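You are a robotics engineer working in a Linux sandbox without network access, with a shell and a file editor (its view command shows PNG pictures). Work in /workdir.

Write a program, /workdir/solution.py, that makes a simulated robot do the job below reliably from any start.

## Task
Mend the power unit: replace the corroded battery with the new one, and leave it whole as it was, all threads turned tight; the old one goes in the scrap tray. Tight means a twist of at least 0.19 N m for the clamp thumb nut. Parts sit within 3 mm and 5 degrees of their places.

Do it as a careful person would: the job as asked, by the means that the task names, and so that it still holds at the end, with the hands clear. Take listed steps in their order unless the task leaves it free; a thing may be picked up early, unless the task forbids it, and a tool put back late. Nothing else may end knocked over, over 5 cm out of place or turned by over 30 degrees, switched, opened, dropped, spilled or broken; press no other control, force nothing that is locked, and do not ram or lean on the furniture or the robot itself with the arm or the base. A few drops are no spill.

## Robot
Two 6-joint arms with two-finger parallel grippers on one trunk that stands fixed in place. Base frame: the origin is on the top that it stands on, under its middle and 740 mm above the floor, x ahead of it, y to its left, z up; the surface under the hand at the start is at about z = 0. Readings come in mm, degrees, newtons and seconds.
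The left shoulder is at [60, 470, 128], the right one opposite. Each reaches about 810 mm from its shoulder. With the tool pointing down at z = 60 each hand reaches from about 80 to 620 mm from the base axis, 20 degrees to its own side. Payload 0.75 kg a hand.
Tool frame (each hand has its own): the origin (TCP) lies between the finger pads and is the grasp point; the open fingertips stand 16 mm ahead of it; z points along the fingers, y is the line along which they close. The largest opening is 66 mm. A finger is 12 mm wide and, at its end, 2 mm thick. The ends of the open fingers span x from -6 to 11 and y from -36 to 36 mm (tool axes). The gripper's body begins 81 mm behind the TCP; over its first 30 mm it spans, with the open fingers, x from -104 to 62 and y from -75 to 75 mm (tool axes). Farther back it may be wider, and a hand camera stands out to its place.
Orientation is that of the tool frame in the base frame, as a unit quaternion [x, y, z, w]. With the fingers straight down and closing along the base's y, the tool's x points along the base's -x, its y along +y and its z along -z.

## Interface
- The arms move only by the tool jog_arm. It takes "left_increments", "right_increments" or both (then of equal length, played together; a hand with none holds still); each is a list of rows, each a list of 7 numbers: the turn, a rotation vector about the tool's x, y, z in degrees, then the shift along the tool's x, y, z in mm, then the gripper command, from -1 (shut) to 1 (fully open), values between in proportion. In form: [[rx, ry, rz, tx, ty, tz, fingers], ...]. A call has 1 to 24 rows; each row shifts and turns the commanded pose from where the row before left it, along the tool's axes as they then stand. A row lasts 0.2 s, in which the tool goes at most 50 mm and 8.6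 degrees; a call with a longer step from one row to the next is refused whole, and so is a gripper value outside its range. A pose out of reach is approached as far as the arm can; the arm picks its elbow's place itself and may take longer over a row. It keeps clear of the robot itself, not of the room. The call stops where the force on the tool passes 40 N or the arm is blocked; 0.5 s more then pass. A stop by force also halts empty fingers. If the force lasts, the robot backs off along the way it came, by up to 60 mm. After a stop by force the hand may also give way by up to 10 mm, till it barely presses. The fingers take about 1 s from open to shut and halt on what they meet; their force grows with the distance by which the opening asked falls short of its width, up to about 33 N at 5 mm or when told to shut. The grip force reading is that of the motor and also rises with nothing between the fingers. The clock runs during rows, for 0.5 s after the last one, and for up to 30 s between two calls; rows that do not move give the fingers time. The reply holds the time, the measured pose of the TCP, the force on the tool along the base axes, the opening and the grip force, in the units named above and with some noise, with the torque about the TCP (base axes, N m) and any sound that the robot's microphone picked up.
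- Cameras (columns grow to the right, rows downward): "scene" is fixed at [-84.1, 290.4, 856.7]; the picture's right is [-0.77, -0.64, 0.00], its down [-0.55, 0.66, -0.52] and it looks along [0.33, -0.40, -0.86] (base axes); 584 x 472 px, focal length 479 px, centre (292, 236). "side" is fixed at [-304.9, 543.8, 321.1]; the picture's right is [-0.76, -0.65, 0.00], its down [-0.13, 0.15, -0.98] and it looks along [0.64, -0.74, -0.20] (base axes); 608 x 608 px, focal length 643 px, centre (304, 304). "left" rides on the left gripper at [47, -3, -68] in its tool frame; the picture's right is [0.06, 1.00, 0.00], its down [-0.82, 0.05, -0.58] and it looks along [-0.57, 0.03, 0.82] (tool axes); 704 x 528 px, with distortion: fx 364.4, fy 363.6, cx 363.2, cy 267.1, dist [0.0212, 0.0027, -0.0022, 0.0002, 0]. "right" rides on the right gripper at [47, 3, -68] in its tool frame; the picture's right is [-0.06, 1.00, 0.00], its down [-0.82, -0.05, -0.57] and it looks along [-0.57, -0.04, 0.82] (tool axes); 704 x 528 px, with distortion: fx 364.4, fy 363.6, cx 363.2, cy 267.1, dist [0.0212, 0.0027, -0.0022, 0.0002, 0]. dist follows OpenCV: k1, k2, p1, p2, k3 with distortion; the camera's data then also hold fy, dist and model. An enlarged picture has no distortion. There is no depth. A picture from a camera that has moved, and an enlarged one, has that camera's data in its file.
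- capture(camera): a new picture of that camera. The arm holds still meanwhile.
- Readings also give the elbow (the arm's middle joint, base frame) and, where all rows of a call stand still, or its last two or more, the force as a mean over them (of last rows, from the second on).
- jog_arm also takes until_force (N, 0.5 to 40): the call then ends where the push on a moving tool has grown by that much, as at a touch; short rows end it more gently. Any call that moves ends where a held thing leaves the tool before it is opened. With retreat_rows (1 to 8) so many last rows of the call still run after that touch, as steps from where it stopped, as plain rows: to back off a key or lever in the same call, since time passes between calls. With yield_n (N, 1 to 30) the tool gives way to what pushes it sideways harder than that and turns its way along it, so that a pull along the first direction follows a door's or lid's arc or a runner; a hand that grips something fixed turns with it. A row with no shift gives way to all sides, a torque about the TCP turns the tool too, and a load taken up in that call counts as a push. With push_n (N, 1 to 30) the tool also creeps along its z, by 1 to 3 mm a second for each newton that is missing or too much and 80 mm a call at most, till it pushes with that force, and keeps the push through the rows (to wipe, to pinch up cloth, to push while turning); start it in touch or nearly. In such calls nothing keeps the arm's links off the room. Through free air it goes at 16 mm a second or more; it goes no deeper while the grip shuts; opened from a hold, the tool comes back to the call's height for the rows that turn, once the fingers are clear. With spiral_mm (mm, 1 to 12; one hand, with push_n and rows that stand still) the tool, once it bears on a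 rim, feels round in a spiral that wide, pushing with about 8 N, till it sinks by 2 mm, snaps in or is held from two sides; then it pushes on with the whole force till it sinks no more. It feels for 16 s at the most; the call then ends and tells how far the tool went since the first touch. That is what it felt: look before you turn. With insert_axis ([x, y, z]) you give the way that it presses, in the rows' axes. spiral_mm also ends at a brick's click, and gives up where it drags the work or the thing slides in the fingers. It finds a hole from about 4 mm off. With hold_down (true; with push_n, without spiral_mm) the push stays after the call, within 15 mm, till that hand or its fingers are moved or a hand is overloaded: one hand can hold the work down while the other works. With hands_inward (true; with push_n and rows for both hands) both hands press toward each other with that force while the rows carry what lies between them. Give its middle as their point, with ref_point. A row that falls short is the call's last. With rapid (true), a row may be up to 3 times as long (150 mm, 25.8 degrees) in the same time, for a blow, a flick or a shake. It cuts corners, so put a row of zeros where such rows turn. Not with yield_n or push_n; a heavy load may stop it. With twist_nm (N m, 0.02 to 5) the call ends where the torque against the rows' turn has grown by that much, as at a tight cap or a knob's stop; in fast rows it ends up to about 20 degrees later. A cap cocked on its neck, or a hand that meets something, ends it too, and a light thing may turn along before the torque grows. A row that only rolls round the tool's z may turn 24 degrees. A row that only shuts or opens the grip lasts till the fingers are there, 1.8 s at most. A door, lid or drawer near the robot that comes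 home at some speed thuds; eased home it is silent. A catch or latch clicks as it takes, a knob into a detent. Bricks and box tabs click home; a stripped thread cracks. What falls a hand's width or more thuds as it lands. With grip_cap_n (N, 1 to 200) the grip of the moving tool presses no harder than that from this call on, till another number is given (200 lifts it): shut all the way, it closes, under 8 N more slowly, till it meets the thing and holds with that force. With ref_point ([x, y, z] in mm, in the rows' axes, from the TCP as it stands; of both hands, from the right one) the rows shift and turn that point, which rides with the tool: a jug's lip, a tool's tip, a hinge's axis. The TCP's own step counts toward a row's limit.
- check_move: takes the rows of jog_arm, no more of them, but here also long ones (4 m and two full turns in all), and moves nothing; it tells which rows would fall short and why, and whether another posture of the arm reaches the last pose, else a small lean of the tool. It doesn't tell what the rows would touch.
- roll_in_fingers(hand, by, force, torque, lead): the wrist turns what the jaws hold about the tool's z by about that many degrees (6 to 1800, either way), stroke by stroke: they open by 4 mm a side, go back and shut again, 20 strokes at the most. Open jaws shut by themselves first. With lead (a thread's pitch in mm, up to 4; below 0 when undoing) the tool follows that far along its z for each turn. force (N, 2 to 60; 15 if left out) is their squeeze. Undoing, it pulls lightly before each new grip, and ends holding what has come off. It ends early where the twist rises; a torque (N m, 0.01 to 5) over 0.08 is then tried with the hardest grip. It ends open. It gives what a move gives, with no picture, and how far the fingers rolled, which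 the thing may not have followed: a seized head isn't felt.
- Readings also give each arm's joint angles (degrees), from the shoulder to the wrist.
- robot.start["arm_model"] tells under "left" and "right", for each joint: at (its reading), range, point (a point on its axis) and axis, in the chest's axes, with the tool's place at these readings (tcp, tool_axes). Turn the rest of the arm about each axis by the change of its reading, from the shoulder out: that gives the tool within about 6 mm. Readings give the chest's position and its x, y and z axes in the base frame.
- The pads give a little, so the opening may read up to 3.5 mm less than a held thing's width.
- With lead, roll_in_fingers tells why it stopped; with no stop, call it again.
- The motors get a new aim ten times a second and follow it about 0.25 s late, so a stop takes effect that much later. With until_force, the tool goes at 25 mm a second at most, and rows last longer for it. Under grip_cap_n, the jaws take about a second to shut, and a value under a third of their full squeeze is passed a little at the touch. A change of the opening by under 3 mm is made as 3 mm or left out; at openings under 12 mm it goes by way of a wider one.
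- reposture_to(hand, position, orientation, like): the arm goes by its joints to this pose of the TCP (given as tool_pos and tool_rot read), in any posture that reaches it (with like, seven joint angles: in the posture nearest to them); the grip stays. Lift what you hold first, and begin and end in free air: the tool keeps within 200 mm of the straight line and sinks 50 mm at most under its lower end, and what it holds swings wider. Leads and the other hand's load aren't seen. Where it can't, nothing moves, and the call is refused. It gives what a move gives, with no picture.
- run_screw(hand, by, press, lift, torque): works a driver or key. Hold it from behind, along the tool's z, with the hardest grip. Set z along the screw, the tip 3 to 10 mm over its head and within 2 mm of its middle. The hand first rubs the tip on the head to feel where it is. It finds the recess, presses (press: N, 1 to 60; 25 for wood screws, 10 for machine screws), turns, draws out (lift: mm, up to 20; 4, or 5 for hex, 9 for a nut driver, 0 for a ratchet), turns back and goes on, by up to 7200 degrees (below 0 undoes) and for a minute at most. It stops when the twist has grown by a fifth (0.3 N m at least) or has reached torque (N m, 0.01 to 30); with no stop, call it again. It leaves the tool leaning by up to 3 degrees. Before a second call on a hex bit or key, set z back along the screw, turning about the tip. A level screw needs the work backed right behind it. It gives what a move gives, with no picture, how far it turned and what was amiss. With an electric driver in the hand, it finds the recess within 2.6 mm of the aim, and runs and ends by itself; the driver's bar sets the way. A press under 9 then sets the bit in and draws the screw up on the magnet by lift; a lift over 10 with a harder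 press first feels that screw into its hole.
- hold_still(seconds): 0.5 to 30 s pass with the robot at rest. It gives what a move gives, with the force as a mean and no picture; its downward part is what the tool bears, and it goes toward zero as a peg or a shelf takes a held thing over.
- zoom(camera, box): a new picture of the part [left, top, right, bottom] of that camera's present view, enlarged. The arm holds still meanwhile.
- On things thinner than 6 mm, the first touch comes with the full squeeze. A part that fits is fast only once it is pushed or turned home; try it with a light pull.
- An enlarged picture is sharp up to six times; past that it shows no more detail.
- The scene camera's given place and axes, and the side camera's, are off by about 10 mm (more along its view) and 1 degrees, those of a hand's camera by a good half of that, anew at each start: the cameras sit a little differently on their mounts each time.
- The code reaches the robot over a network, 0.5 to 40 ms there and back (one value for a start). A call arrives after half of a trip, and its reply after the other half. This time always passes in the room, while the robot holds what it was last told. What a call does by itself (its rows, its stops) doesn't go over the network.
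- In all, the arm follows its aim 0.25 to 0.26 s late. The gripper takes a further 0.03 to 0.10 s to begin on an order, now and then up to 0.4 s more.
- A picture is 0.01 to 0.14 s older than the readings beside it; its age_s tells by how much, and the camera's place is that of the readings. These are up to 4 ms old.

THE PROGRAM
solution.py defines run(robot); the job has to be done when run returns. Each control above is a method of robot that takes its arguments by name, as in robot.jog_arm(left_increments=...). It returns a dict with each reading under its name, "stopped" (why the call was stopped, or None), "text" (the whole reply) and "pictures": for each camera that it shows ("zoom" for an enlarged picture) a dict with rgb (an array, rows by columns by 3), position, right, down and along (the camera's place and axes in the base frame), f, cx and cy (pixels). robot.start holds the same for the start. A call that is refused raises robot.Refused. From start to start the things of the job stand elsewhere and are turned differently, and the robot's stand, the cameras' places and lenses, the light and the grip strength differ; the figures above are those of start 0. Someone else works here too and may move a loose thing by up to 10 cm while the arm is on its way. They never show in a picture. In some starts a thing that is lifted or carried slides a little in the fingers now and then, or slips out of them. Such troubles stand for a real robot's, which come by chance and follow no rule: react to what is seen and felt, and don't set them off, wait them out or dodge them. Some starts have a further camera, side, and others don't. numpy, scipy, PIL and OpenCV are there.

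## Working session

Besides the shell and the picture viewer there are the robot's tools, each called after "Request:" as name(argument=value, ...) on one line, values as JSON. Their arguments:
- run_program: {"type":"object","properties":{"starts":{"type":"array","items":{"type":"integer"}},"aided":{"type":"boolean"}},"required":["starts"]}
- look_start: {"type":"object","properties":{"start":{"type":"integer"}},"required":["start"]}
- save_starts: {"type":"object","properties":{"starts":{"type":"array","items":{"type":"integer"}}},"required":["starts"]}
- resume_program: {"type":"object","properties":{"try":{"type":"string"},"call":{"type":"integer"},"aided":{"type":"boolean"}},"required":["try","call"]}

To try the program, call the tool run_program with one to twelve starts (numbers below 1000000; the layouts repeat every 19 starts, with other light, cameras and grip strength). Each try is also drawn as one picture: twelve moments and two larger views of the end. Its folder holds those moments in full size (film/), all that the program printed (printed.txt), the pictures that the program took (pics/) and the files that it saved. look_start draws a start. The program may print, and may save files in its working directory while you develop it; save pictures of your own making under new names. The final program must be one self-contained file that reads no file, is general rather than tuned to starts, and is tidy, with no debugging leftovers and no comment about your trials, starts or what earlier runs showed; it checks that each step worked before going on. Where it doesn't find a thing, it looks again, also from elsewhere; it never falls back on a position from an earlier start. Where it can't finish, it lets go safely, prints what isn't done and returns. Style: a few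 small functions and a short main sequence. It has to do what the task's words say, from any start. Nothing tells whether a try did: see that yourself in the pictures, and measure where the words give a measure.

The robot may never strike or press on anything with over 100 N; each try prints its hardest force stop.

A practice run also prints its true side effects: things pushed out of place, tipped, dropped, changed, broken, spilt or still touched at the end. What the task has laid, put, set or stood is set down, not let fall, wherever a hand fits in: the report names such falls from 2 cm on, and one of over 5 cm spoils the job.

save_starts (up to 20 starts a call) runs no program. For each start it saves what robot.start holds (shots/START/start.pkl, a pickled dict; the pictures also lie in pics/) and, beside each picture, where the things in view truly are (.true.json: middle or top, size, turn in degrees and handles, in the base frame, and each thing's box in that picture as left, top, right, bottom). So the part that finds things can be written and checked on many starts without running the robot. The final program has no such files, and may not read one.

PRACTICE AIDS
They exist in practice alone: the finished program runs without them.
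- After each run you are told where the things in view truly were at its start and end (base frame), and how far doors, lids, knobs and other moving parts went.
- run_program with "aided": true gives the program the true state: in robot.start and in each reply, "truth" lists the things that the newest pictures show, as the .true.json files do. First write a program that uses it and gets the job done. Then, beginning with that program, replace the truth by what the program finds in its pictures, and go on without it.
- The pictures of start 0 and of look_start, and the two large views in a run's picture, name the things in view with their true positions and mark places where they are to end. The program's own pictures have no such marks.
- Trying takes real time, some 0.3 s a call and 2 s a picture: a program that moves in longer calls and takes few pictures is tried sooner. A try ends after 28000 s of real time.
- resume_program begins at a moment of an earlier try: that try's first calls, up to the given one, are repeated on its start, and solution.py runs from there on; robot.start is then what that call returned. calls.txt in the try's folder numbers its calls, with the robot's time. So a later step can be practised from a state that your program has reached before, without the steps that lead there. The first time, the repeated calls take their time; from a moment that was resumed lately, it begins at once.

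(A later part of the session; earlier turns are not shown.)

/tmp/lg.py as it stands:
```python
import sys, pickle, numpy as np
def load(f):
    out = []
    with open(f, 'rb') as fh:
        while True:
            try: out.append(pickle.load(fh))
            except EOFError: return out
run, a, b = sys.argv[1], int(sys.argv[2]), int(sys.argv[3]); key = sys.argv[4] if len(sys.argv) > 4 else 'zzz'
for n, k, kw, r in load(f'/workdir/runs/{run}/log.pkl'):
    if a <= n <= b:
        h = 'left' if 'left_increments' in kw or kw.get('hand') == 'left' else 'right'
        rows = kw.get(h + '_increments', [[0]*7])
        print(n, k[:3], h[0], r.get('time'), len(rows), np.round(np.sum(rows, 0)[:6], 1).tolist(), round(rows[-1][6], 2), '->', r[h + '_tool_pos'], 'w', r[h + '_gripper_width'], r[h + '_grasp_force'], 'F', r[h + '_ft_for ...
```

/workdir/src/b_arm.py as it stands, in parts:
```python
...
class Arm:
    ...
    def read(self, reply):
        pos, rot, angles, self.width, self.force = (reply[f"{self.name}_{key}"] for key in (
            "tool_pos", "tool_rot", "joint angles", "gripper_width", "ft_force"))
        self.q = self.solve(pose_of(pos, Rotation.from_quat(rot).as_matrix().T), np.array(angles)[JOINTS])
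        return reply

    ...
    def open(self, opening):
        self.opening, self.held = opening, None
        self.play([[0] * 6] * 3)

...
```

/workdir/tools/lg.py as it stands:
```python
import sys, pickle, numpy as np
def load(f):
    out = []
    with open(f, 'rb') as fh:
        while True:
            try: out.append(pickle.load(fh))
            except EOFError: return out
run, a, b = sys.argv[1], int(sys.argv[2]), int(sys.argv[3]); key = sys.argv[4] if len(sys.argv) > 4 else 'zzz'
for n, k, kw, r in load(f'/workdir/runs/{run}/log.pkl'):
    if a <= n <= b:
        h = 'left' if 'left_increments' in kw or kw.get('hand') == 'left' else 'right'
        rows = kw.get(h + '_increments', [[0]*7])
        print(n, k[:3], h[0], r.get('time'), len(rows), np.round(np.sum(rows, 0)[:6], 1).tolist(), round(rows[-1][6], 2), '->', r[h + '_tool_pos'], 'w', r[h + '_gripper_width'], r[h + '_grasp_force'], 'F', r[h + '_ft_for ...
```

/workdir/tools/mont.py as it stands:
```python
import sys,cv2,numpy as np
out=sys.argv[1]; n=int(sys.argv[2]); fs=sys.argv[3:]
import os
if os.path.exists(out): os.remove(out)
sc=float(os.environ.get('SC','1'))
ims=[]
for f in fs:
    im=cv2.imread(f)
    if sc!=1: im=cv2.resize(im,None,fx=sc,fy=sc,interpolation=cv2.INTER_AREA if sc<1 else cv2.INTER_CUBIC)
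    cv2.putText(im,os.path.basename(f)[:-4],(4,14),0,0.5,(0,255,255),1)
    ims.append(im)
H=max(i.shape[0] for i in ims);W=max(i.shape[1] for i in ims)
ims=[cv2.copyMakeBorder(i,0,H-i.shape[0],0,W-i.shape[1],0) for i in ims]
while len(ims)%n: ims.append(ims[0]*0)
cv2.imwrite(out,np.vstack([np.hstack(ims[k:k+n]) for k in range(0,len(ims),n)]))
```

Request:
resume_program(try="047_start0", call=477, aided=true)

```text
start 0: the program ran to its end; ended at 700 s after 38 calls; force stops 0; side effects: pu nut0 is still touched; picture: runs/048_start0/film.png
truly, at the start (base frame, mm): new battery middle [218.0, 176.0, 28.0], turned 94.0 degrees; battery clamp bar middle [213.0, -80.0, 64.0], turned -90.0 degrees; clamp thumb nut middle [213.0, -12.0, 75.0], turned -90.0 degrees; clamp thumb nut middle [213.0, -148.0, 75.0], turned -90.0 degrees; battery connector middle [242.0, -80.0, 72.0], turned -90.0 degrees; corroded battery middle [213.0, -80.0, 35.0], turned -90.0 degrees; scrap tray top [251.0, -340.0, 4.0], turned -90.0 degrees; lock power unit middle [241.0, -50.0, 39.0], turned -90.0 degrees; leaflet middle [501.0, -3.0, 133.0], turned -98.0 degrees; scrap tray middle [251.0, -340.0, 15.0], turned -90.0 degrees
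truly, at the end (base frame, mm): new battery middle [122.0, -67.0, 28.0], turned -90.0 degrees; battery clamp bar middle [209.0, -74.0, 64.0], turned -92.0 degrees; clamp thumb nut middle [212.0, -6.0, 75.0], turned -128.0 degrees; clamp thumb nut middle [143.0, -246.0, 6.0], turned -124.0 degrees; battery connector middle [131.0, -173.0, 13.0], turned -89.0 degrees; corroded battery middle [210.0, -75.0, 35.0], turned -92.0 degrees; scrap tray top [251.0, -340.0, 4.0], turned -90.0 degrees; lock power unit middle [239.0, -45.0, 39.0], turned -92.0 degrees; scrap tray middle [251.0, -340.0, 15.0], turned -90.0 degrees; leaflet middle [501.0, -3.0, 133.0], turned -98.0 degrees
  L001 #368 power uni q0.84 d [-2.54  6.38  2.08 -0.18 -0.26 -1.48] at [215.64 -76.03   1.92  -0.10  -0.02  -2.00] [239 -45  39]y-92t0
   settle left 12 [-0.68  0.19  1.39 -0.26  0.02  0.05]
shut  383 [  0.60   0.60  21.90] w 23.7 T 0.03 [(155.0, 70.0), (-124.0, 0.0)] [([59.0, 69.0], 0)]
-135  384 [  1.40   0.70  22.10] w 23.7 T 0.03 [(126.0, 70.0), (-124.0, 0.0)] [([59.0, 69.0], 0)]
-120  385 [  1.60   0.50  22.00] w 23.7 T 0.05 [(111.0, 70.0), (-124.0, 0.0)] [([59.0, 69.0], 0)]
-105  386 [  1.90   0.30  22.00] w 23.7 T 0.02 [(95.0, 70.0), (-124.0, 0.0)] [([59.0, 69.0], 0)]
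-90   387 [ 1.80 -0.00 22.00] w 23.7 T 0.04 [(81.0, 69.0), (-124.0, 0.0)] [([59.0, 69.0], 0)]
-75   388 [ 1.80 -0.30 21.90] w 23.7 T 0.06 [(66.0, 69.0), (-124.0, 0.0)] [([59.0, 69.0], 0)]
-60   389 [ 1.80 -0.50 22.00] w 23.7 T 0.03 [(51.0, 69.0), (-124.0, 0.0)] [([59.0, 69.0], 0)]
-45   390 [ 1.70 -0.80 22.00] w 23.7 T 0.04 [(36.0, 69.0), (-124.0, 0.0)] [([59.0, 69.0], 0)]
-30   391 [ 1.60 -0.80 21.70] w 23.7 T 0.06 [(21.0, 69.0), (-124.0, 0.0)] [([59.0, 69.0], 0)]
-15   392 [ 1.40 -1.00 21.70] w 23.7 T 0.04 [(6.0, 69.0), (-124.0, 0.0)] [([59.0, 69.0], 0)]
0     393 [ 1.10 -1.20 21.60] w 23.7 T 0.02 [(-9.0, 69.0), (-124.0, 0.0)] [([59.0, 69.0], 0)]
15    394 [ 1.10 -1.50 21.60] w 23.7 T 0.0 [(-24.0, 69.0), (-124.0, 0.0)] [([59.0, 69.0], 0)]
30    395 [ 0.80 -1.60 21.50] w 23.7 T -0.01 [(-39.0, 69.0), (-124.0, 0.0)] [([59.0, 69.0], 0)]
45    396 [ 0.20 -1.20 21.30] w 23.7 T 0.03 [(-54.0, 69.0), (-124.0, 0.0)] [([59.0, 69.0], 0)]
60    397 [-0.00 -1.00 21.20] w 23.3 T 0.03 [(-68.0, 69.0), (-124.0, 0.0)] [([59.0, 69.0], 0)]
75    398 [-0.10 -0.90 21.20] w 23.3 T 0.03 [(-83.0, 69.0), (-124.0, 0.0)] [([59.0, 69.0], 0)]
90    399 [-0.30 -0.70 21.10] w 23.3 T 0.04 [(-98.0, 69.0), (-124.0, 0.0)] [([59.0, 69.0], 0)]
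105   400 [ 0.20 -0.50 21.30] w 22.9 T 0.06 [(-108.0, 69.0), (-124.0, 0.0)] [([59.0, 69.0], 0)]
120   401 [ 0.10 -0.30 21.30] w 22.9 T 0.3 [(-119.0, 69.0), (-124.0, 0.0)] [([59.0, 69.0], 0)]
135   402 [ 1.10 -0.30 21.30] w 22.9 T 0.55 [(-128.0, 69.0), (-124.0, 0.0)] [([59.0, 70.0], 0)]
```

```bash
cd /workdir; grep -n "dipped\|back\|forth\|went since\|== \|stroke" runs/028_start0/printed.txt | cut -c1-200; sed -n '415,426p' runs/043_start0/calls.txt | cut -c1-150; python3 -c "
import pickle,sys
sys.path.insert(0,'.')
import re
for r in ('043_start0','047_start0'):
    s=open('runs/%s/st_NUT1.pkl'%r,'rb').read()
    print(r, pickle.loads(s)['calls'])
"; cat > /tmp/nz.py <<'EOF'
import sys; sys.argv += ['0','0']
exec(open('/workdir/tools/lg.py').read().split('run, a, b')[0])
last=None
for n, k, kw, r in load(f'/workdir/runs/{sys.argv[1]}/log.pkl'):
    t=[(t['centre'], t['yaw'], t['foot_top_z'][0]) for t in r.get('truth', []) if 'nut' in t['name'] and 66<t['foot_top_z'][0]<80]
    h = 'left' if 'left_increments' in kw or kw.get('hand') == 'left' else 'right'
    rows = kw.get(h + '_increments', [[0]*7])
    if t!=last and t: print(n, k[:4], h[0], np.round(np.sum(rows, 0)[[2,5]], 1), t, r[h+'_ft_force'][2], r[h+'_torque'][2])
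    last=t
EOF
python3 /tmp/nz.py 028_start0 | head -70
```

```text
1:== NUT1 call 393 t 0 cpu 0
22:dipped True [-0.6  2.4  7.8  0.5  0.1 -0.1]
23:   back [-0.7  2.3 25.1] [0.8, -2.7, 3.3]
24:   forth [ 2.4  2.7 25.1] [1.9, -2.8, 3.7]
40:dipped True [0.1 0.4 7.6 0.2 0.2 0. ]
41:    #466 jog_arm  ['the left tool went since the first touch: [0.7, -0.6, -2.4]', 'stopped in row 3 (left hand): it sank and bears again, or is held from two sides; the commanded pose is now the me
42:   back [ 0.4 -0.1 22.7] [1.0, -2.5, 6.8]
43:   forth [ 0.6  0.  21.8] [-0.3, -0.2, 0.2]
46:   stroke 1 [219.5 -14.8  88.4] 22.9 0.6488953571386844 [-0.1, 1.9, -0.6] [-0.05, -0.22, -0.02]
47:   stroke 1 [219.1 -14.2  86.7] 22.9 0.8325851433548053 [-0.2, 1.3, 0.3] [-0.04, -0.22, 0.04]
48:   stroke 1 [219.1 -14.3  85.8] 22.9 0.7965751076070262 [-0.3, -3.0, -0.2] [-0.01, -0.15, 0.02]
49:   stroke 1 [219.4 -14.8  87. ] 22.9 1.0316910545955125 [-0.3, -3.0, 0.1] [0.14, -0.1, 0.03]
50:    #490 roll_in_fingers 540 ['fingers rolled: 540.0', 'strokes: 4']
59:strokes: 4
60:    #491 roll_in_fingers 540 ['fingers rolled: 0.0', 'strokes: 0', 'stopped: the jaws are shut, and hold nothing']
68:strokes: 0
70:== NUT0 call 493 t 732.7 cpu 2
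90:dipped True [ 0.8  0.9  6.8  0.1 -0.3  0.2]
91:   back [ 0.7  0.9 24.3] [-1.8, -2.8, 5.6]
92:   forth [-0.4  1.4 23.1] [-0.9, -1.2, 2.4]
95:   stroke 1 [ 218.1 -149.2   88.5] 22.9 -0.8347342689457946 [0.4, -0.3, -0.3] [-0.14, -0.01, 0.01]
96:   stroke 1 [ 218.5 -149.1   87.9] 22.9 -0.8894599178901785 [2.0, 3.4, -0.2] [-0.1, 0.09, 0.03]
97:   stroke 1 [ 218.3 -149.    86.9] 22.9 -0.8006789614045147 [0.4, 0.6, 0.8] [-0.11, 0.19, 0.01]
98:   stroke 1 [ 218.4 -148.5   86.4] 23.3 -0.782526195092828 [0.3, 3.2, -6.3] [-0.04, 0.13, -0.01]
99:    #559 roll_in_fingers 540 ['fingers rolled: 332.0', 'strokes: 7', 'stopped: the twist at the wrist rose to the torque asked for']
106:strokes: 7
108:== CONN call 561 t 885.7 cpu 4
128:dipped True [ 1.   0.6  5.2 -0.1 -0.5 -0.3]
132:== rest call 613 t 942.8 cpu 5
133:== end call 614
415 564.6 s jog_arm
416 568.0 s jog_arm
417 571.5 s jog_arm
418 572.4 s jog_arm
419 573.7 s jog_arm
420 575.2 s jog_arm
421 578.6 s jog_arm
422 579.9 s jog_arm
423 583.7 s jog_arm
424 584.5 s jog_arm
425 584.5 s capture
426 585.5 s jog_arm
043_start0 420
047_start0 364
421 jog_ l [-183.    0.] [([213.0, -12.0, 85.0], -124.0, 79.0)] 0.2 0.0
422 jog_ l [  0.4 -16.6] [([213.0, -11.0, 85.0], -124.0, 78.0)] -2.0 0.01
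423 jog_ l [-0.1 -3.4] [([213.0, -10.0, 86.0], -124.0, 79.0)] -2.6 -0.05
432 jog_ l [0.  1.8] [([212.0, -9.0, 83.0], -124.0, 77.0)] 0.9 -0.01
436 jog_ l [329.6   0. ] [([215.0, -9.0, 83.0], -92.0, 77.0)] 3.7 0.01
437 jog_ l [-0.9 -5.7] [([214.0, -7.0, 83.0], -93.0, 77.0)] -1.4 -0.01
446 jog_ l [-182.4    0. ] [([211.0, -11.0, 85.0], -124.0, 79.0)] -1.3 -0.02
447 jog_ l [ 0.5 -1.9] [([211.0, -12.0, 86.0], -124.0, 79.0)] -0.7 0.02
462 jog_ l [0.  1.8] [([212.0, -11.0, 85.0], -124.0, 79.0)] 0.4 0.01
464 jog_ l [0.  1.8] [([212.0, -11.0, 83.0], -124.0, 77.0)] 2.0 -0.04
466 jog_ l [0 0] [([213.0, -12.0, 81.0], -124.0, 75.0)] 2.8 -0.03
468 jog_ l [329.4   0. ] [([213.0, -12.0, 80.0], -93.0, 74.0)] 0.2 0.03
474 jog_ l [0. 0.] [([213.0, -12.0, 80.0], -92.0, 74.0)] 2.2 0.0
475 jog_ l [330.1   0. ] [([213.0, -12.0, 79.0], -58.0, 73.0)] -0.6 -0.02
476 jog_ l [0. 0.] [([213.0, -12.0, 79.0], -59.0, 73.0)] -2.0 0.02
478 jog_ l [0. 0.] [([213.0, -12.0, 79.0], -58.0, 73.0)] -0.3 -0.02
479 jog_ l [330.1   0. ] [([213.0, -12.0, 78.0], -21.0, 72.0)] 0.3 0.04
480 jog_ l [0. 0.] [([213.0, -12.0, 78.0], -22.0, 72.0)] -0.1 0.02
482 jog_ l [0. 0.] [([213.0, -12.0, 78.0], -21.0, 72.0)] -0.5 0.03
483 jog_ l [330.1   0. ] [([213.0, -12.0, 77.0], 15.0, 71.0)] -0.2 0.02
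484 jog_ l [0. 0.] [([213.0, -12.0, 77.0], 14.0, 71.0)] 0.1 -0.01
487 jog_ l [330.1   0. ] [([213.0, -12.0, 76.0], 50.0, 70.0)] 0.1 0.03
490 roll l [0 0] [([213.0, -12.0, 75.0], -156.0, 69.0)] -0.5 0.05
491 roll l [0 0] [([213.0, -12.0, 75.0], -77.0, 69.0)] -1.2 0.07
492 jog_ l [0. 0.] [([213.0, -12.0, 75.0], -97.0, 69.0)] 0.3 -0.01
520 jog_ r [ 0.2 -6.9] [([213.0, -12.0, 75.0], -97.0, 69.0), ([213.0, -145.0, 86.0], -124.0, 79.0)] -0.8 0.04
522 jog_ r [-140.7    0. ] [([213.0, -12.0, 75.0], -97.0, 69.0), ([213.0, -148.0, 85.0], 16.0, 78.0)] -1.4 0.02
523 jog_ r [ 0.8 -3.4] [([213.0, -12.0, 75.0], -97.0, 69.0)] -0.2 0.0
532 jog_ r [0.  1.2] [([213.0, -12.0, 75.0], -97.0, 69.0), ([212.0, -147.0, 84.0], 16.0, 78.0)] 0.7 0.0
533 jog_ r [0.  1.2] [([213.0, -12.0, 75.0], -97.0, 69.0), ([212.0, -148.0, 83.0], 17.0, 76.0)] 1.2 -0.01
534 jog_ r [0.  1.2] [([213.0, -12.0, 75.0], -97.0, 69.0), ([212.0, -148.0, 81.0], 17.0, 75.0)] 2.8 -0.04
537 jog_ r [329.2   0. ] [([213.0, -12.0, 75.0], -97.0, 69.0), ([212.0, -148.0, 80.0], 48.0, 74.0)] 2.4 0.03
540 jog_ r [ 1.4 16.8] [([213.0, -12.0, 75.0], -97.0, 69.0), ([212.0, -148.0, 80.0], 47.0, 74.0)] 6.1 0.04
543 jog_ r [0. 0.] [([213.0, -12.0, 75.0], -97.0, 69.0), ([212.0, -148.0, 80.0], 48.0, 74.0)] 2.1 -0.03
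544 jog_ r [330.1   0. ] [([213.0, -12.0, 75.0], -97.0, 69.0), ([212.0, -148.0, 79.0], 79.0, 73.0)] -0.3 0.01
545 jog_ r [0. 0.] [([213.0, -12.0, 75.0], -97.0, 69.0), ([212.0, -148.0, 79.0], 78.0, 73.0)] -0.1 -0.02
547 jog_ r [0. 0.] [([213.0, -12.0, 75.0], -97.0, 69.0), ([212.0, -148.0, 79.0], 79.0, 73.0)] 1.6 0.01
548 jog_ r [330.1   0. ] [([213.0, -12.0, 75.0], -97.0, 69.0), ([212.0, -148.0, 78.0], 112.0, 72.0)] -0.2 0.03
549 jog_ r [0. 0.] [([213.0, -12.0, 75.0], -97.0, 69.0), ([212.0, -148.0, 78.0], 111.0, 72.0)] -0.6 -0.01
551 jog_ r [0. 0.] [([213.0, -12.0, 75.0], -97.0, 69.0), ([212.0, -148.0, 78.0], 112.0, 72.0)] 2.8 0.01
552 jog_ r [330.1   0. ] [([213.0, -12.0, 75.0], -97.0, 69.0), ([212.0, -148.0, 77.0], 145.0, 71.0)] 0.8 0.01
555 jog_ r [0. 0.] [([213.0, -12.0, 75.0], -97.0, 69.0), ([212.0, -148.0, 77.0], 146.0, 71.0)] 5.0 0.02
556 jog_ r [330.1   0. ] [([213.0, -12.0, 75.0], -97.0, 69.0), ([212.0, -148.0, 76.0], -180.0, 70.0)] -6.3 -0.01
557 jog_ r [0. 0.] [([213.0, -12.0, 75.0], -97.0, 69.0), ([212.0, -148.0, 76.0], 180.0, 70.0)] -1.7 -0.05
559 roll r [0 0] [([213.0, -12.0, 75.0], -97.0, 69.0), ([212.0, -148.0, 75.0], -178.0, 69.0)] -0.6 -0.01
```

```bash
cd /workdir; ls runs | tr '\n' ' '; ls runs/00*/pics/*zoom*.png 2>/dev/null | head; python3 tools/lg.py 047_start0 290 318 corroded | cut -c1-220; python3 tools/lg.py 043_start0 336 356 'new' | cut -c1-220
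```

```text
002_start0 003_start0 004_start0 004_start1 004_start2 004_start3 005_start0 006_start0 007_start0 008_start0 009_start0 010_start0 011_start0 012_start0 013_start0 014_start0 015_start0 016_start0 017_start0 018_start0 019_start0 020_start0 021_start0 022_start0 023_start0 024_start0 025_start0 026_start0 027_start0 028_start0 029_start0 030_start0 031_start0 032_start0 033_start0 034_start0 035_start0 036_start0 037_start0 038_start0 039_start0 040_start0 041_start0 042_start0 043_start0 044_start0 045_start0 046_start0 047_start0 048_start0 runs/002_start0/pics/001_zoom.png
runs/002_start0/pics/002_zoom.png
runs/002_start0/pics/003_zoom.png
runs/002_start0/pics/004_zoom.png
runs/002_start0/pics/005_zoom.png
runs/002_start0/pics/006_zoom.png
runs/002_start0/pics/007_zoom.png
runs/002_start0/pics/008_zoom.png
runs/005_start0/pics/008_zoom.png
runs/005_start0/pics/012_zoom.png
290 jog r 428.4 1 [-0.1, 0.2, 0.0, 0.2, -0.1, 1.4] -1.0 -> [216.9, -91.8, 70.9] w 42.5 33.0 F [-1.4, -4.3, -5.9] T 0.0  [([214.0, -79.0, 52.0], 2)]
291 jog r 429.1 1 [-0.1, 0.2, 0.0, 0.2, -0.1, 1.4] -1.0 -> [216.8, -91.9, 68.9] w 42.5 32.0 F [-1.2, -2.3, -4.1] T -0.02  [([214.0, -79.0, 50.0], 2)]
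292 jog r 429.9 1 [-0.1, 0.2, 0.0, 0.2, -0.1, 1.4] -1.0 -> [216.8, -91.8, 68.8] w 42.5 32.7 F [-1.1, -2.2, -3.5] T 0.04  [([214.0, -79.0, 50.0], 2)]
293 jog r 430.6 1 [-0.1, 0.2, 0.0, 0.2, -0.1, 1.4] -1.0 -> [217.0, -92.0, 66.9] w 42.5 32.9 F [0.1, -1.5, -4.1] T -0.03  [([213.0, -79.0, 48.0], 2)]
294 jog r 431.3 1 [-0.1, 0.2, 0.0, 0.2, -0.1, 1.4] -1.0 -> [217.0, -92.4, 64.5] w 42.5 33.2 F [-3.0, -2.7, -5.1] T 0.0  [([213.0, -79.0, 46.0], 1)]
295 jog r 432.0 1 [-0.1, 0.2, 0.0, 0.2, -0.1, 1.4] -1.0 -> [216.7, -92.3, 62.6] w 42.5 32.7 F [-1.9, -4.4, -4.9] T 0.01  [([213.0, -80.0, 44.0], 1)]
296 jog r 432.8 1 [-0.1, 0.2, 0.0, 0.2, -0.1, 1.4] -1.0 -> [216.7, -92.3, 62.1] w 42.5 33.1 F [-2.7, -2.7, -5.2] T 0.01  [([213.0, -80.0, 43.0], 1)]
297 jog r 433.5 1 [-0.1, 0.2, 0.0, 0.2, -0.1, 1.4] -1.0 -> [216.7, -92.3, 61.4] w 42.5 32.4 F [-3.2, -5.3, -0.5] T -0.01  [([213.0, -80.0, 43.0], 1)]
298 jog r 434.4 2 [0.9, -2.3, -0.1, -1.0, 0.5, -9.4] -1.0 -> [216.9, -92.4, 61.1] w 42.5 32.8 F [1.0, 0.9, -3.1] T -0.08  [([213.0, -80.0, 42.0], 1)]
299 jog r 435.5 3 [0.1, 0.0, -0.0, 0.0, -0.2, 2.0] -1.0 -> [216.8, -92.5, 61.1] w 42.5 32.8 F [-0.1, -1.7, -2.0] T -0.06  [([213.0, -80.0, 42.0], 1)]
300 jog r 436.9 4 [-0.5, 1.6, 0.2, 1.8, -0.7, 14.1] -1.0 -> [216.6, -93.3, 59.6] w 42.9 32.8 F [-2.3, -7.7, 8.0] T -0.03  [([213.0, -80.0, 41.0], 2)]
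301 jog r 438.4 5 [0.0, -0.0, -0.0, -0.1, -0.2, 2.0] -1.0 -> [216.5, -93.7, 58.5] w 42.5 32.4 F [-3.0, -10.7, 9.1] T 0.02  [([213.0, -81.0, 40.0], 3)]
302 jog r 439.9 5 [-0.2, -0.1, 0.1, -0.3, 0.3, 2.0] -1.0 -> [216.4, -94.1, 57.8] w 42.5 32.8 F [-2.9, -10.7, 9.1] T 0.02  [([213.0, -81.0, 39.0], 4)]
303 jog r 441.7 6 [0.0, 0.0, 0.0, -0.1, -0.2, 2.0] -1.0 -> [216.4, -94.2, 57.5] w 42.5 32.8 F [-3.3, -14.4, 10.3] T 0.01  [([213.0, -81.0, 39.0], 4)]
304 jog r 443.6 7 [0.0, 0.0, 0.0, -0.1, -0.2, 2.0] -1.0 -> [216.2, -94.3, 56.9] w 42.5 32.3 F [-4.5, -16.0, 20.1] T 0.06  [([213.0, -81.0, 39.0], 5)]
305 jog r 445.8 8 [-0.0, -0.0, 0.2, 0.3, -1.5, 1.9] -1.0 -> [216.3, -94.2, 56.8] w 42.5 32.5 F [-5.8, -13.0, 21.7] T 0.01  [([213.0, -81.0, 39.0], 5)]
306 jog r 446.5 1 [0.0, 0.3, -0.3, 1.7, 1.5, -11.5] -1.0 -> [216.4, -94.2, 56.8] w 42.5 33.4 F [-3.2, -8.1, 0.5] T 0.01  [([213.0, -81.0, 39.0], 5)]
307 jog r 447.8 3 [0.0, 0.0, 0.0, 0.0, 0.0, 0.0] 0.79 -> [217.6, -92.0, 58.7] w 58.8 0.1 F [-0.6, -2.5, -0.3] T 0.01  [([213.0, -81.0, 35.0], 0)]
308 jog r 449.3 5 [0.6, -2.1, -0.6, -4.0, 3.9, -51.4] 0.79 -> [218.3, -90.2, 95.0] w 58.8 0.1 F [0.4, 0.9, -2.5] T -0.01  [([213.0, -81.0, 35.0], 0)]
309 jog r 450.9 3 [0.0, 0.0, 0.0, 0.0, 0.0, 0.0] 0.15 -> [218.4, -90.2, 96.0] w 37.7 0.0 F [-0.3, 0.8, -2.3] T -0.05  [([213.0, -81.0, 35.0], 0)]
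310 jog r 451.6 1 [0.0, -0.3, -0.4, -0.6, 1.8, -18.9] 0.15 -> [218.1, -90.0, 115.0] w 37.7 0.0 F [-0.3, 0.1, -3.1] T 0.0  [([213.0, -81.0, 35.0], 0)]
311 jog r 453.5 7 [1.2, 3.3, 1.2, 152.8, 138.2, 18.7] 0.15 -> [68.6, -224.1, 118.9] w 37.7 0.1 F [-0.1, 3.7, 0.0] T 0.0  [([213.0, -81.0, 35.0], 0)]
312 jog r 454.5 2 [-0.3, 2.3, 0.4, 2.6, 0.8, 32.4] 0.15 -> [65.9, -229.8, 92.8] w 37.7 0.1 F [0.0, -0.2, 2.5] T 0.01  [([213.0, -81.0, 35.0], 0)]
314 jog r 455.7 3 [0.3, 0.8, 0.6, -60.6, -0.4, 26.5] 0.15 -> [67.8, -177.0, 58.6] w 37.7 0.0 F [-0.1, -2.6, 1.1] T 0.05  [([213.0, -81.0, 35.0], 0)]
315 jog r 456.9 3 [0.0, -0.3, 0.5, -5.1, -4.8, 21.3] 0.15 -> [72.1, -168.7, 39.6] w 37.7 0.0 F [0.1, 1.1, 1.7] T 0.0  [([213.0, -81.0, 35.0], 0)]
316 jog r 457.7 1 [-0.0, -1.1, 0.3, 2.1, 0.3, -6.0] 0.15 -> [72.2, -170.9, 37.5] w 37.7 0.0 F [0.8, 2.7, -1.5] T 0.02  [([213.0, -81.0, 35.0], 0)]
317 jog r 458.4 1 [0.1, 0.2, -0.2, 2.0, 0.4, -0.9] 0.15 -> [72.4, -171.9, 37.1] w 37.7 0.1 F [-0.1, 4.3, -1.0] T 0.0  [([213.0, -81.0, 35.0], 0)]
336 jog r 473.6 1 [-0.1, 0.2, 0.0, 0.1, -0.1, 1.4] -1.0 -> [217.3, -93.3, 64.6] w 42.5 32.9 F [-2.9, -3.7, -4.0] T 0.0  [([214.0, -80.0, 45.0], 1)]
337 jog r 474.3 1 [-0.1, 0.2, 0.0, 0.1, -0.1, 1.4] -1.0 -> [216.9, -93.2, 64.1] w 42.5 33.2 F [-2.3, -2.4, -2.3] T 0.05  [([214.0, -80.0, 44.0], 1)]
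338 jog r 475.0 1 [-0.1, 0.2, 0.0, 0.1, -0.1, 1.4] -1.0 -> [216.7, -93.2, 61.8] w 42.5 32.7 F [-2.4, -2.2, -2.9] T 0.02  [([213.0, -80.0, 42.0], 2)]
339 jog r 475.9 2 [1.0, -2.3, -0.3, -0.7, 1.0, -10.2] -1.0 -> [216.6, -92.4, 58.5] w 42.5 33.3 F [1.7, 3.7, -5.7] T -0.03  [([213.0, -79.0, 39.0], 1)]
340 jog r 476.6 1 [0.0, 0.0, 0.0, -0.1, -0.2, 2.0] -1.0 -> [216.7, -92.4, 57.2] w 42.5 33.4 F [0.6, 1.4, -7.0] T -0.06  [([213.0, -79.0, 38.0], 1)]
341 jog r 477.6 2 [0.0, 0.0, 0.1, -0.1, -0.3, 2.0] -1.0 -> [216.6, -92.4, 57.4] w 42.5 32.5 F [-0.4, -1.0, -6.6] T -0.04  [([213.0, -79.0, 38.0], 1)]
342 jog r 478.7 3 [-0.7, 1.5, 0.3, 1.5, -1.0, 14.1] -1.0 -> [216.6, -92.3, 54.7] w 42.5 32.9 F [-2.5, -2.1, 0.7] T -0.03  [([213.0, -79.0, 35.0], 1)]
343 jog r 479.8 3 [0.1, -0.2, -0.1, -0.3, -0.2, 0.6] -1.0 -> [216.6, -92.3, 54.6] w 42.5 32.6 F [-3.5, -6.5, 3.9] T -0.05  [([213.0, -79.0, 35.0], 1)]
344 jog r 481.1 4 [0.0, -0.0, 0.0, -0.1, -0.2, 1.8] -1.0 -> [216.6, -92.3, 54.6] w 42.5 32.9 F [-2.5, -6.3, 5.5] T -0.04  [([213.0, -79.0, 35.0], 1)]
345 jog r 482.6 5 [-0.1, 0.2, 0.0, 0.1, -0.3, 3.6] -1.0 -> [216.7, -92.6, 54.2] w 42.5 32.6 F [-3.0, -6.1, 14.9] T -0.04  [([213.0, -80.0, 35.0], 0)]
346 jog r 484.4 6 [0.0, 0.0, 0.0, -0.1, -0.2, 2.0] -1.0 -> [216.7, -92.6, 54.2] w 42.5 32.9 F [-3.8, -7.6, 17.7] T 0.02  [([213.0, -80.0, 35.0], 0)]
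347 jog r 486.5 8 [0.0, 0.0, 0.1, -0.1, -0.3, 2.0] -1.0 -> [216.7, -92.6, 54.1] w 42.5 32.9 F [-4.8, -9.0, 22.1] T 0.04  [([213.0, -80.0, 35.0], 0)]
348 jog r 488.9 9 [0.0, 0.0, 0.1, -0.1, -0.3, 2.0] -1.0 -> [216.7, -92.6, 54.1] w 42.5 32.6 F [-4.9, -11.3, 23.4] T 0.11  [([213.0, -80.0, 35.0], 0)]
349 jog r 491.4 10 [0.1, 0.0, 0.0, 0.0, -0.6, 2.0] -1.0 -> [216.7, -92.6, 53.9] w 42.5 33.6 F [-6.8, -11.2, 26.0] T 0.1  [([213.0, -80.0, 35.0], 0)]
350 jog r 494.1 11 [0.0, -0.0, 0.0, -0.1, -0.2, 2.0] -1.0 -> [216.6, -92.6, 53.8] w 42.5 32.9 F [-6.7, -14.5, 25.4] T 0.11  [([213.0, -80.0, 35.0], 0)]
351 jog r 497.3 13 [0.0, -0.0, 0.0, 0.0, -0.2, 2.0] -1.0 -> [216.6, -92.6, 53.8] w 42.5 33.1 F [-6.9, -15.0, 32.5] T 0.1  [([213.0, -80.0, 35.0], 0)]
352 jog r 498.0 1 [0.0, -0.8, -0.3, 0.1, 2.0, -18.2] -1.0 -> [216.7, -92.6, 53.8] w 42.5 32.9 F [-4.7, -4.0, 1.9] T 0.09  [([213.0, -80.0, 35.0], 0)]
353 jog r 499.3 3 [0.0, 0.0, 0.0, 0.0, 0.0, 0.0] 0.79 -> [217.8, -92.8, 53.9] w 58.8 0.0 F [-1.6, -2.6, 0.5] T -0.01  [([213.0, -80.0, 35.0], 0)]
354 jog r 500.9 5 [0.4, -1.8, -0.7, -1.2, 3.6, -49.5] 0.79 -> [218.4, -92.0, 89.6] w 58.8 0.1 F [0.1, 0.0, -2.7] T 0.02  [([213.0, -80.0, 35.0], 0)]
355 jog r 502.2 3 [0.0, 0.0, 0.0, 0.0, 0.0, 0.0] 0.15 -> [218.5, -91.8, 92.5] w 37.7 0.0 F [-1.3, -0.4, -2.8] T -0.01  [([213.0, -80.0, 35.0], 0)]
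356 jog r 503.1 2 [-0.0, 0.0, -0.3, 0.6, 1.9, -23.6] 0.15 -> [218.6, -91.5, 113.9] w 37.7 0.1 F [-0.5, 0.4, -2.9] T 0.03  [([213.0, -80.0, 35.0], 0)]
```

```bash
cd /workdir; SC=0.55 python3 tools/mont.py /tmp/a.png 4 runs/002_start0/pics/00*_zoom.png runs/005_start0/pics/*zoom.png; python3 -c "
from PIL import Image; import glob
for f in sorted(glob.glob('runs/00[25]_start0/pics/*zoom.png')): print(f, Image.open(f).size)"
```

```text
runs/002_start0/pics/001_zoom.png (608, 608)
runs/002_start0/pics/002_zoom.png (608, 608)
runs/002_start0/pics/003_zoom.png (608, 608)
runs/002_start0/pics/004_zoom.png (584, 472)
runs/002_start0/pics/005_zoom.png (584, 472)
runs/002_start0/pics/006_zoom.png (704, 525)
runs/002_start0/pics/007_zoom.png (704, 525)
runs/002_start0/pics/008_zoom.png (704, 525)
runs/005_start0/pics/008_zoom.png (704, 525)
runs/005_start0/pics/012_zoom.png (704, 525)
runs/005_start0/pics/015_zoom.png (704, 525)
runs/005_start0/pics/018_zoom.png (704, 525)
runs/005_start0/pics/022_zoom.png (704, 525)
```

View /tmp/a.png

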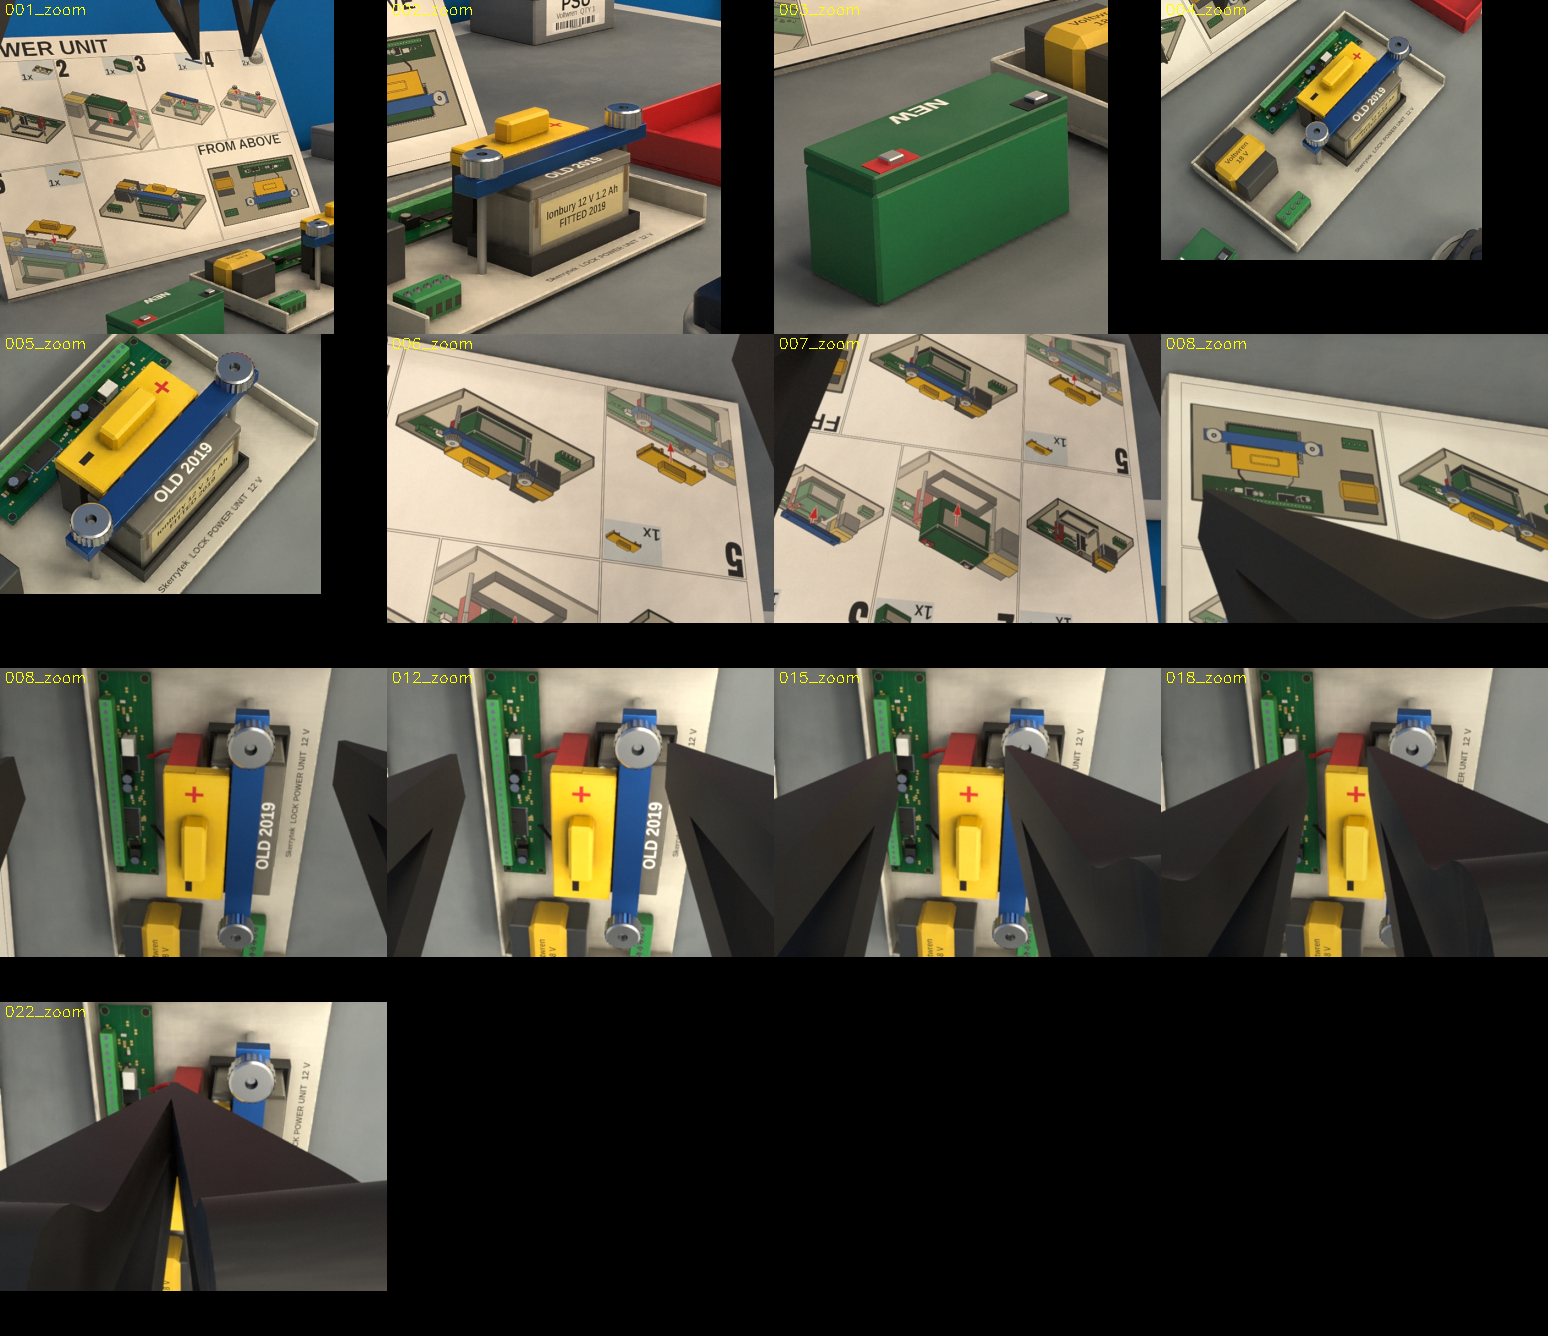

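```bash
cd /workdir; for r in 029 030 031 035 038; do echo "=== $r"; head -3 runs/${r}_start0/calls.txt | tr '\n' ' '; tail -1 runs/${r}_start0/calls.txt; sed -n '/^def experiment/,$p' runs/${r}_start0/solution.py | grep -v "np.set\|def say\|rep = \|print('%" | cut -c1-170 | head -24; grep RESUME= runs/${r}_start0/solution.py; done; cut -c1-170 runs/030_start0/printed.txt | head -70
```

```text
=== 029
1 2.0 s jog_arm 2 5.6 s jog_arm 3 5.6 s capture 519 698.9 s jog_arm
def experiment(bench):
    arm = bench.arms[1]; r = bench.robot; seat = bench.unit.pose @ bench.nuts[1].seat
    arm.aim = arm.q.copy(); arm.opening = 0
    r.capture(camera='left')
    arm.open(34); arm.twist(-165); arm.open(0); arm.twist(165); say('full')
    arm.open(34); arm.twist(-165); arm.open(0); arm.twist(-65); say('100')
    for a in range(-55, 166, 10):
        arm.twist(a); say(str(a + 165))
        if norm(gap(seat, arm.pose)[:2]) > 6: break
RESUME=("028_start0","NUT1"); LAST=None; VERBOSE=1
=== 030
1 2.0 s jog_arm 2 5.6 s jog_arm 3 5.6 s capture 612 878.4 s capture
def experiment(bench):
    arm = bench.arms[0]; r = bench.robot; seat = bench.unit.pose @ bench.nuts[0].seat
    arm.aim = arm.q.copy(); arm.opening = 0
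    r.capture(camera='right')
    for k in range(2):
        arm.open(34); arm.twist(-165); say('back'); arm.open(0); say('shut')
        for a in range(-150, 166, 15):
            arm.twist(a); say(str(a + 165))
            if norm(gap(seat, arm.pose)[:2]) > 6 or abs(DEV['reply']['right_torque'][2]) > 0.5: break
        else: continue
        break
    r.capture(camera='right'); print(DEV['truth'])
    arm.open(34); say('open')
    arm.twist(-165); say('back'); arm.open(0); say('shut')
    try: arm.twist(0, twist_nm=0.25)
    except Trouble as e: print(e)
    say('nm'); print(DEV['reply']['text'])
    arm.open(34); say('open')
    r.capture(camera='right'); print(DEV['truth'])
RESUME=("028_start0","CONN"); LAST=None; VERBOSE=1
=== 031
1 2.0 s jog_arm 2 5.6 s jog_arm 3 5.6 s capture 673 926.3 s jog_arm
def experiment(bench):
    arm = bench.arms[0]; r = bench.robot; seat = bench.unit.pose @ bench.nuts[0].seat
    arm.aim = arm.q.copy(); arm.opening = 0
    r.capture(camera='right')
    a0 = arm.sense * arm.q[5]
    for a in a0 + np.arange(5, 150, 5):
        arm.twist(a); say('%.0f' % (a + 165))
        if norm(gap(seat, arm.pose)[:2]) > 3.5 or DEV['reply']['right_torque'][2] > 0.4: break
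    for k in range(3):
        arm.open(34); say('open'); arm.twist(-30 + 7 * k); say('back'); arm.open(0); say('shut')
        for a in -30 + 7 * k + np.arange(3, 60, 3):
            arm.twist(a); say('%.0f' % a)
            if norm(gap(seat, arm.pose)[:2]) > 3.5 or DEV['reply']['right_torque'][2] > 0.5: break
    arm.open(34); say('open'); arm.twist(30); arm.open(0); say('shut')
    for a in 30 - np.arange(3, 100, 3):
        arm.twist(a); say('%.0f' % a)
        if norm(gap(seat, arm.pose)[:2]) > 3.5: break
RESUME=("028_start0","CONN"); LAST=None; VERBOSE=1
=== 035
1 2.0 s jog_arm 2 5.6 s jog_arm 3 5.6 s capture 601 768.8 s jog_arm
def experiment(bench):
    arm = bench.arms[1]; r = bench.robot; nut = bench.nuts[1]; seat = bench.unit.pose @ nut.seat
    arm.aim = arm.q.copy(); arm.opening = 0
    r.capture(camera='left')
    for k in range(2):
        arm.open(34); arm.twist(-165); arm.open(0); say('shut')
        for a in range(-155, 166, 10):
            arm.twist(a); say('%.0f' % a)
            if norm(gap(seat, arm.pose)[:2]) > 5 or DEV['reply']['left_torque'][2] > 0.45: break
        else: continue
        break
    arm.open(34); arm.twist(100); arm.open(0); say('shut')
    for a in range(95, 20, -5):
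        arm.twist(a); say('%.0f' % a)
        if norm(gap(seat, arm.pose)[:2]) > 5: break
RESUME=("028_start0","CONN"); LAST=None; VERBOSE=1
=== 038
1 2.0 s jog_arm 2 5.6 s jog_arm 3 5.6 s capture 748 992.6 s jog_arm
def experiment(bench):
    arm = bench.arms[0]; r = bench.robot
    arm.aim = arm.q.copy(); arm.opening = 34
    def sweep(a0, steps):
        arm.open(34); arm.twist(a0); arm.open(0); say('shut'); p = arm.pose
        for a in steps:
            arm.twist(a0 + a); say('%.0f' % a)
            if norm(gap(p, arm.pose)[:2]) > 2.5: break
    for k in (1, 0):
        arm.open(40); arm.move(raised(arm.pose, 25), step=8); arm.twist(0)
        nut = bench.nuts[k]; seat = bench.unit.pose @ nut.seat
        reach_for(bench, arm, nut, nut.pose)
        sweep(-100, np.arange(5, 200, 5) if k else np.arange(4, 60, 4))
        sweep(50, -np.arange(4, 70, 4))
        sweep(-50, np.arange(4, 100, 4))
RESUME=("028_start0","CONN"); LAST=None; VERBOSE=1
back    [  0.64   0.56  18.40] w 34.0 lag -1.19 F [-0.3, 0.1, 1.0] [-0.11, 0.11, 0.0] 0.0
shut    [  0.64   0.66  18.50] w 23.7 lag -0.85 F [-2.1, -1.4, 0.6] [0.03, -0.06, -0.03] 33.1
15      [  0.74   0.45  18.41] w 23.7 lag -0.03 F [-0.3, -2.6, 0.1] [0.18, 0.14, 0.0] 32.8
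30      [  0.87   0.16  18.38] w 23.7 lag -0.20 F [-0.6, -2.9, 0.4] [0.28, 0.09, -0.01] 33.2
45      [ 0.88 -0.07 18.47] w 23.7 lag -0.04 F [-1.5, -4.3, -0.4] [0.32, 0.1, -0.01] 33.5
60      [ 0.89 -0.24 18.38] w 23.7 lag -0.23 F [-0.3, -4.7, -0.3] [0.29, 0.04, 0.04] 32.7
75      [ 0.81 -0.59 18.34] w 23.7 lag 0.03 F [-2.0, -4.3, 0.2] [0.22, -0.01, -0.01] 33.0
90      [ 0.41 -0.75 18.16] w 23.7 lag -0.34 F [-1.3, -3.3, 0.8] [0.19, -0.07, 0.04] 33.2
105     [ 0.21 -0.87 18.05] w 23.7 lag -0.19 F [-1.9, -4.3, 3.6] [0.09, 0.11, 0.04] 33.4
120     [ 0.03 -0.99 18.01] w 23.7 lag -0.41 F [-1.9, -6.3, 4.1] [0.03, 0.14, 0.04] 33.2
135     [-0.17 -1.18 18.11] w 23.7 lag -0.20 F [-1.6, -5.1, 2.5] [0.1, 0.1, 0.07] 33.0
150     [-0.36 -1.23 17.97] w 23.7 lag -0.30 F [-0.9, -0.8, 2.7] [-0.12, 0.24, 0.04] 32.9
165     [-0.67 -1.12 17.99] w 23.7 lag -0.34 F [0.6, -2.2, 0.5] [-0.08, 0.35, 0.02] 33.1
180     [-0.70 -0.80 17.91] w 23.7 lag -0.22 F [-1.0, -0.2, 0.1] [-0.08, 0.27, 0.07] 33.3
195     [-0.90 -0.64 17.88] w 23.7 lag -0.08 F [-1.7, -1.5, 0.0] [-0.03, 0.28, 0.07] 33.0
210     [-1.01 -0.43 17.88] w 23.7 lag 0.18 F [-0.4, 1.1, 1.4] [-0.07, 0.26, 0.04] 33.1
225     [-1.02 -0.15 17.77] w 23.7 lag -0.18 F [-0.2, 1.6, 1.1] [-0.13, 0.16, 0.03] 33.1
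240     [-1.04  0.07 17.80] w 23.7 lag -0.06 F [-1.1, 0.7, 2.0] [-0.19, 0.16, 0.07] 32.5
255     [-0.95  0.28 17.72] w 23.7 lag 0.07 F [-0.3, 1.4, 0.5] [-0.21, 0.23, 0.03] 33.4
270     [-0.87  0.36 17.73] w 23.7 lag 0.02 F [-0.6, 2.2, -0.1] [-0.15, 0.23, -0.03] 32.3
285     [-0.68  0.60 17.65] w 23.7 lag 0.04 F [0.2, 2.0, 0.1] [-0.13, 0.24, 0.04] 33.3
300     [-0.48  0.71 17.66] w 23.7 lag -0.04 F [1.3, 2.7, -3.0] [-0.04, 0.2, 0.04] 32.8
315     [-0.28  0.71 17.57] w 23.7 lag 0.10 F [1.3, 2.3, -1.3] [-0.02, 0.13, 0.07] 33.6
330     [-0.09  0.71 17.58] w 23.7 lag -0.13 F [-0.1, 1.0, 0.2] [-0.09, 0.18, 0.04] 33.0
back    [  0.64   0.35  17.81] w 33.7 lag -1.40 F [1.1, 0.5, 0.0] [0.03, 0.04, 0.01] 0.0
shut    [  0.32   0.54  17.80] w 23.7 lag -0.76 F [0.7, 1.2, 0.4] [0.06, 0.06, -0.04] 33.3
15      [  0.34   0.42  17.77] w 23.7 lag 0.11 F [-0.5, -3.8, -0.6] [0.28, 0.07, 0.07] 32.8
30      [  0.44   0.25  17.79] w 23.7 lag -0.29 F [-0.8, -2.1, 0.3] [0.23, 0.17, 0.0] 33.5
45      [  0.66   0.13  17.77] w 23.7 lag -0.29 F [-0.8, -4.4, -0.3] [0.33, 0.08, 0.01] 32.9
60      [  0.67   0.02  17.76] w 23.7 lag -0.12 F [-1.5, -2.8, -0.2] [0.24, 0.07, -0.02] 33.2
75      [ 0.57 -0.25 17.68] w 23.7 lag -0.34 F [0.4, -3.1, 1.5] [0.28, -0.04, 0.03] 33.0
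90      [ 0.48 -0.38 17.65] w 23.7 lag -0.08 F [-1.5, -2.6, -0.5] [0.12, 0.01, 0.02] 32.9
105     [ 0.29 -0.66 17.55] w 23.7 lag -0.04 F [-0.4, -3.0, 1.4] [0.01, 0.13, 0.07] 32.7
120     [ 0.08 -0.66 17.47] w 23.7 lag -0.13 F [0.5, -1.1, 1.8] [-0.08, 0.2, 0.03] 32.5
135     [-0.00 -0.79 17.43] w 23.7 lag -0.26 F [-0.8, -3.0, 1.3] [0.12, 0.18, 0.01] 32.9
150     [-0.31 -0.78 17.54] w 23.7 lag -0.46 F [-2.4, -3.0, 0.3] [0.13, 0.24, 0.02] 32.9
165     [-0.40 -0.71 17.49] w 23.7 lag 0.01 F [-1.2, -0.6, -0.4] [-0.06, 0.13, 0.0] 32.7
180     [-0.61 -0.62 17.51] w 23.7 lag 0.12 F [-0.7, -0.7, -0.6] [0.02, 0.25, 0.11] 33.2
195     [-0.82 -0.50 17.51] w 23.7 lag 0.10 F [-1.4, -2.2, -0.6] [-0.04, 0.23, 0.12] 33.0
210     [-0.83 -0.29 17.42] w 23.7 lag 0.34 F [-0.1, -0.1, 0.9] [-0.07, 0.16, 0.2] 33.6
225     [-0.93 -0.53 17.21] w 23.7 lag 0.72 F [-1.1, -1.1, 0.1] [0.01, 0.14, 0.24] 33.2
240     [-0.84 -0.29 17.13] w 23.7 lag 0.08 F [-0.6, 1.6, 0.0] [-0.15, 0.12, 0.06] 33.1
255     [-0.77 -0.06 17.28] w 23.3 lag -0.30 F [-2.0, -2.7, 3.2] [0.08, -0.01, 0.04] 32.2
270     [-1.06  0.04 17.25] w 23.3 lag 1.67 F [-0.8, 3.0, -2.1] [-0.07, 0.06, 0.48] 33.2
285     [-2.52  3.25 17.34] w 22.9 lag 0.63 F [0.2, 6.1, -2.3] [-0.1, 0.18, 0.2] 33.1
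300     [-3.04  5.49 17.72] w 21.8 lag 1.00 F [0.3, 11.1, -2.8] [-0.01, 0.09, 0.38] 32.8
[{'name': 'new battery', 'centre': [212.0, -81.0, 35.0], 'size': [97.0, 43.0, 55.0], 'yaw': -90.0, 'tilt': 0, 'foot_top_z': [7.0, 62.0]}, {'name': 'battery clamp bar', 'c
open    [-0.34  1.85 17.81] w 34.0 lag -0.43 F [0.1, 0.7, -0.2] [0.15, -0.02, 0.0] 0.0
back    [-0.09  0.79 17.81] w 34.0 lag -1.53 F [-0.3, -0.8, 0.0] [-0.04, 0.01, 0.03] 0.0
shut    [  1.04   0.13  17.85] w 23.3 lag -0.89 F [-0.5, -1.4, 0.4] [-0.04, -0.1, -0.08] 33.0
    #615 jog_arm  ['stopped in row 3 (right hand): the torque grew by the amount asked; the commanded pose is now the measured one']
stopped in row 3 (right hand): the torque grew by the amount asked; the commanded pose is now the measured one
nm      [  5.74   1.82  18.36] w 20.7 lag 0.00 F [6.5, 9.5, -1.6] [-0.21, -0.08, -0.31] 32.3
time: 877.1
left_tool_pos: [259.9, 475.4, 245.4]
left_tool_rot: [0.009, 1.0, 0.006, 0.025]
left_ft_force: [-0.1, 0.2, 0.0]
left_torque: [-0.02, -0.02, 0.0]
left_gripper_width: 40.0
left_grasp_force: 0.1
left_joint angles: [-0.9, -32.0, 0.0, 116.1, -0.6, 93.0, -2.1]
left_elbow: [-49.2, 468.1, 414.0]
right_tool_pos: [219.4, -158.0, 88.1]
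right_tool_rot: [0.97, 0.238, -0.039, -0.001]
right_ft_force: [6.5, 9.5, -1.6]
right_torque: [-0.21, -0.08, -0.31]
right_gripper_width: 20.7
right_grasp_force: 32.3
right_joint angles: [61.0, 6.1, 0.0, 110.1, 3.6, 66.6, -148.1]
right_elbow: [104.0, -389.8, 420.1]
```

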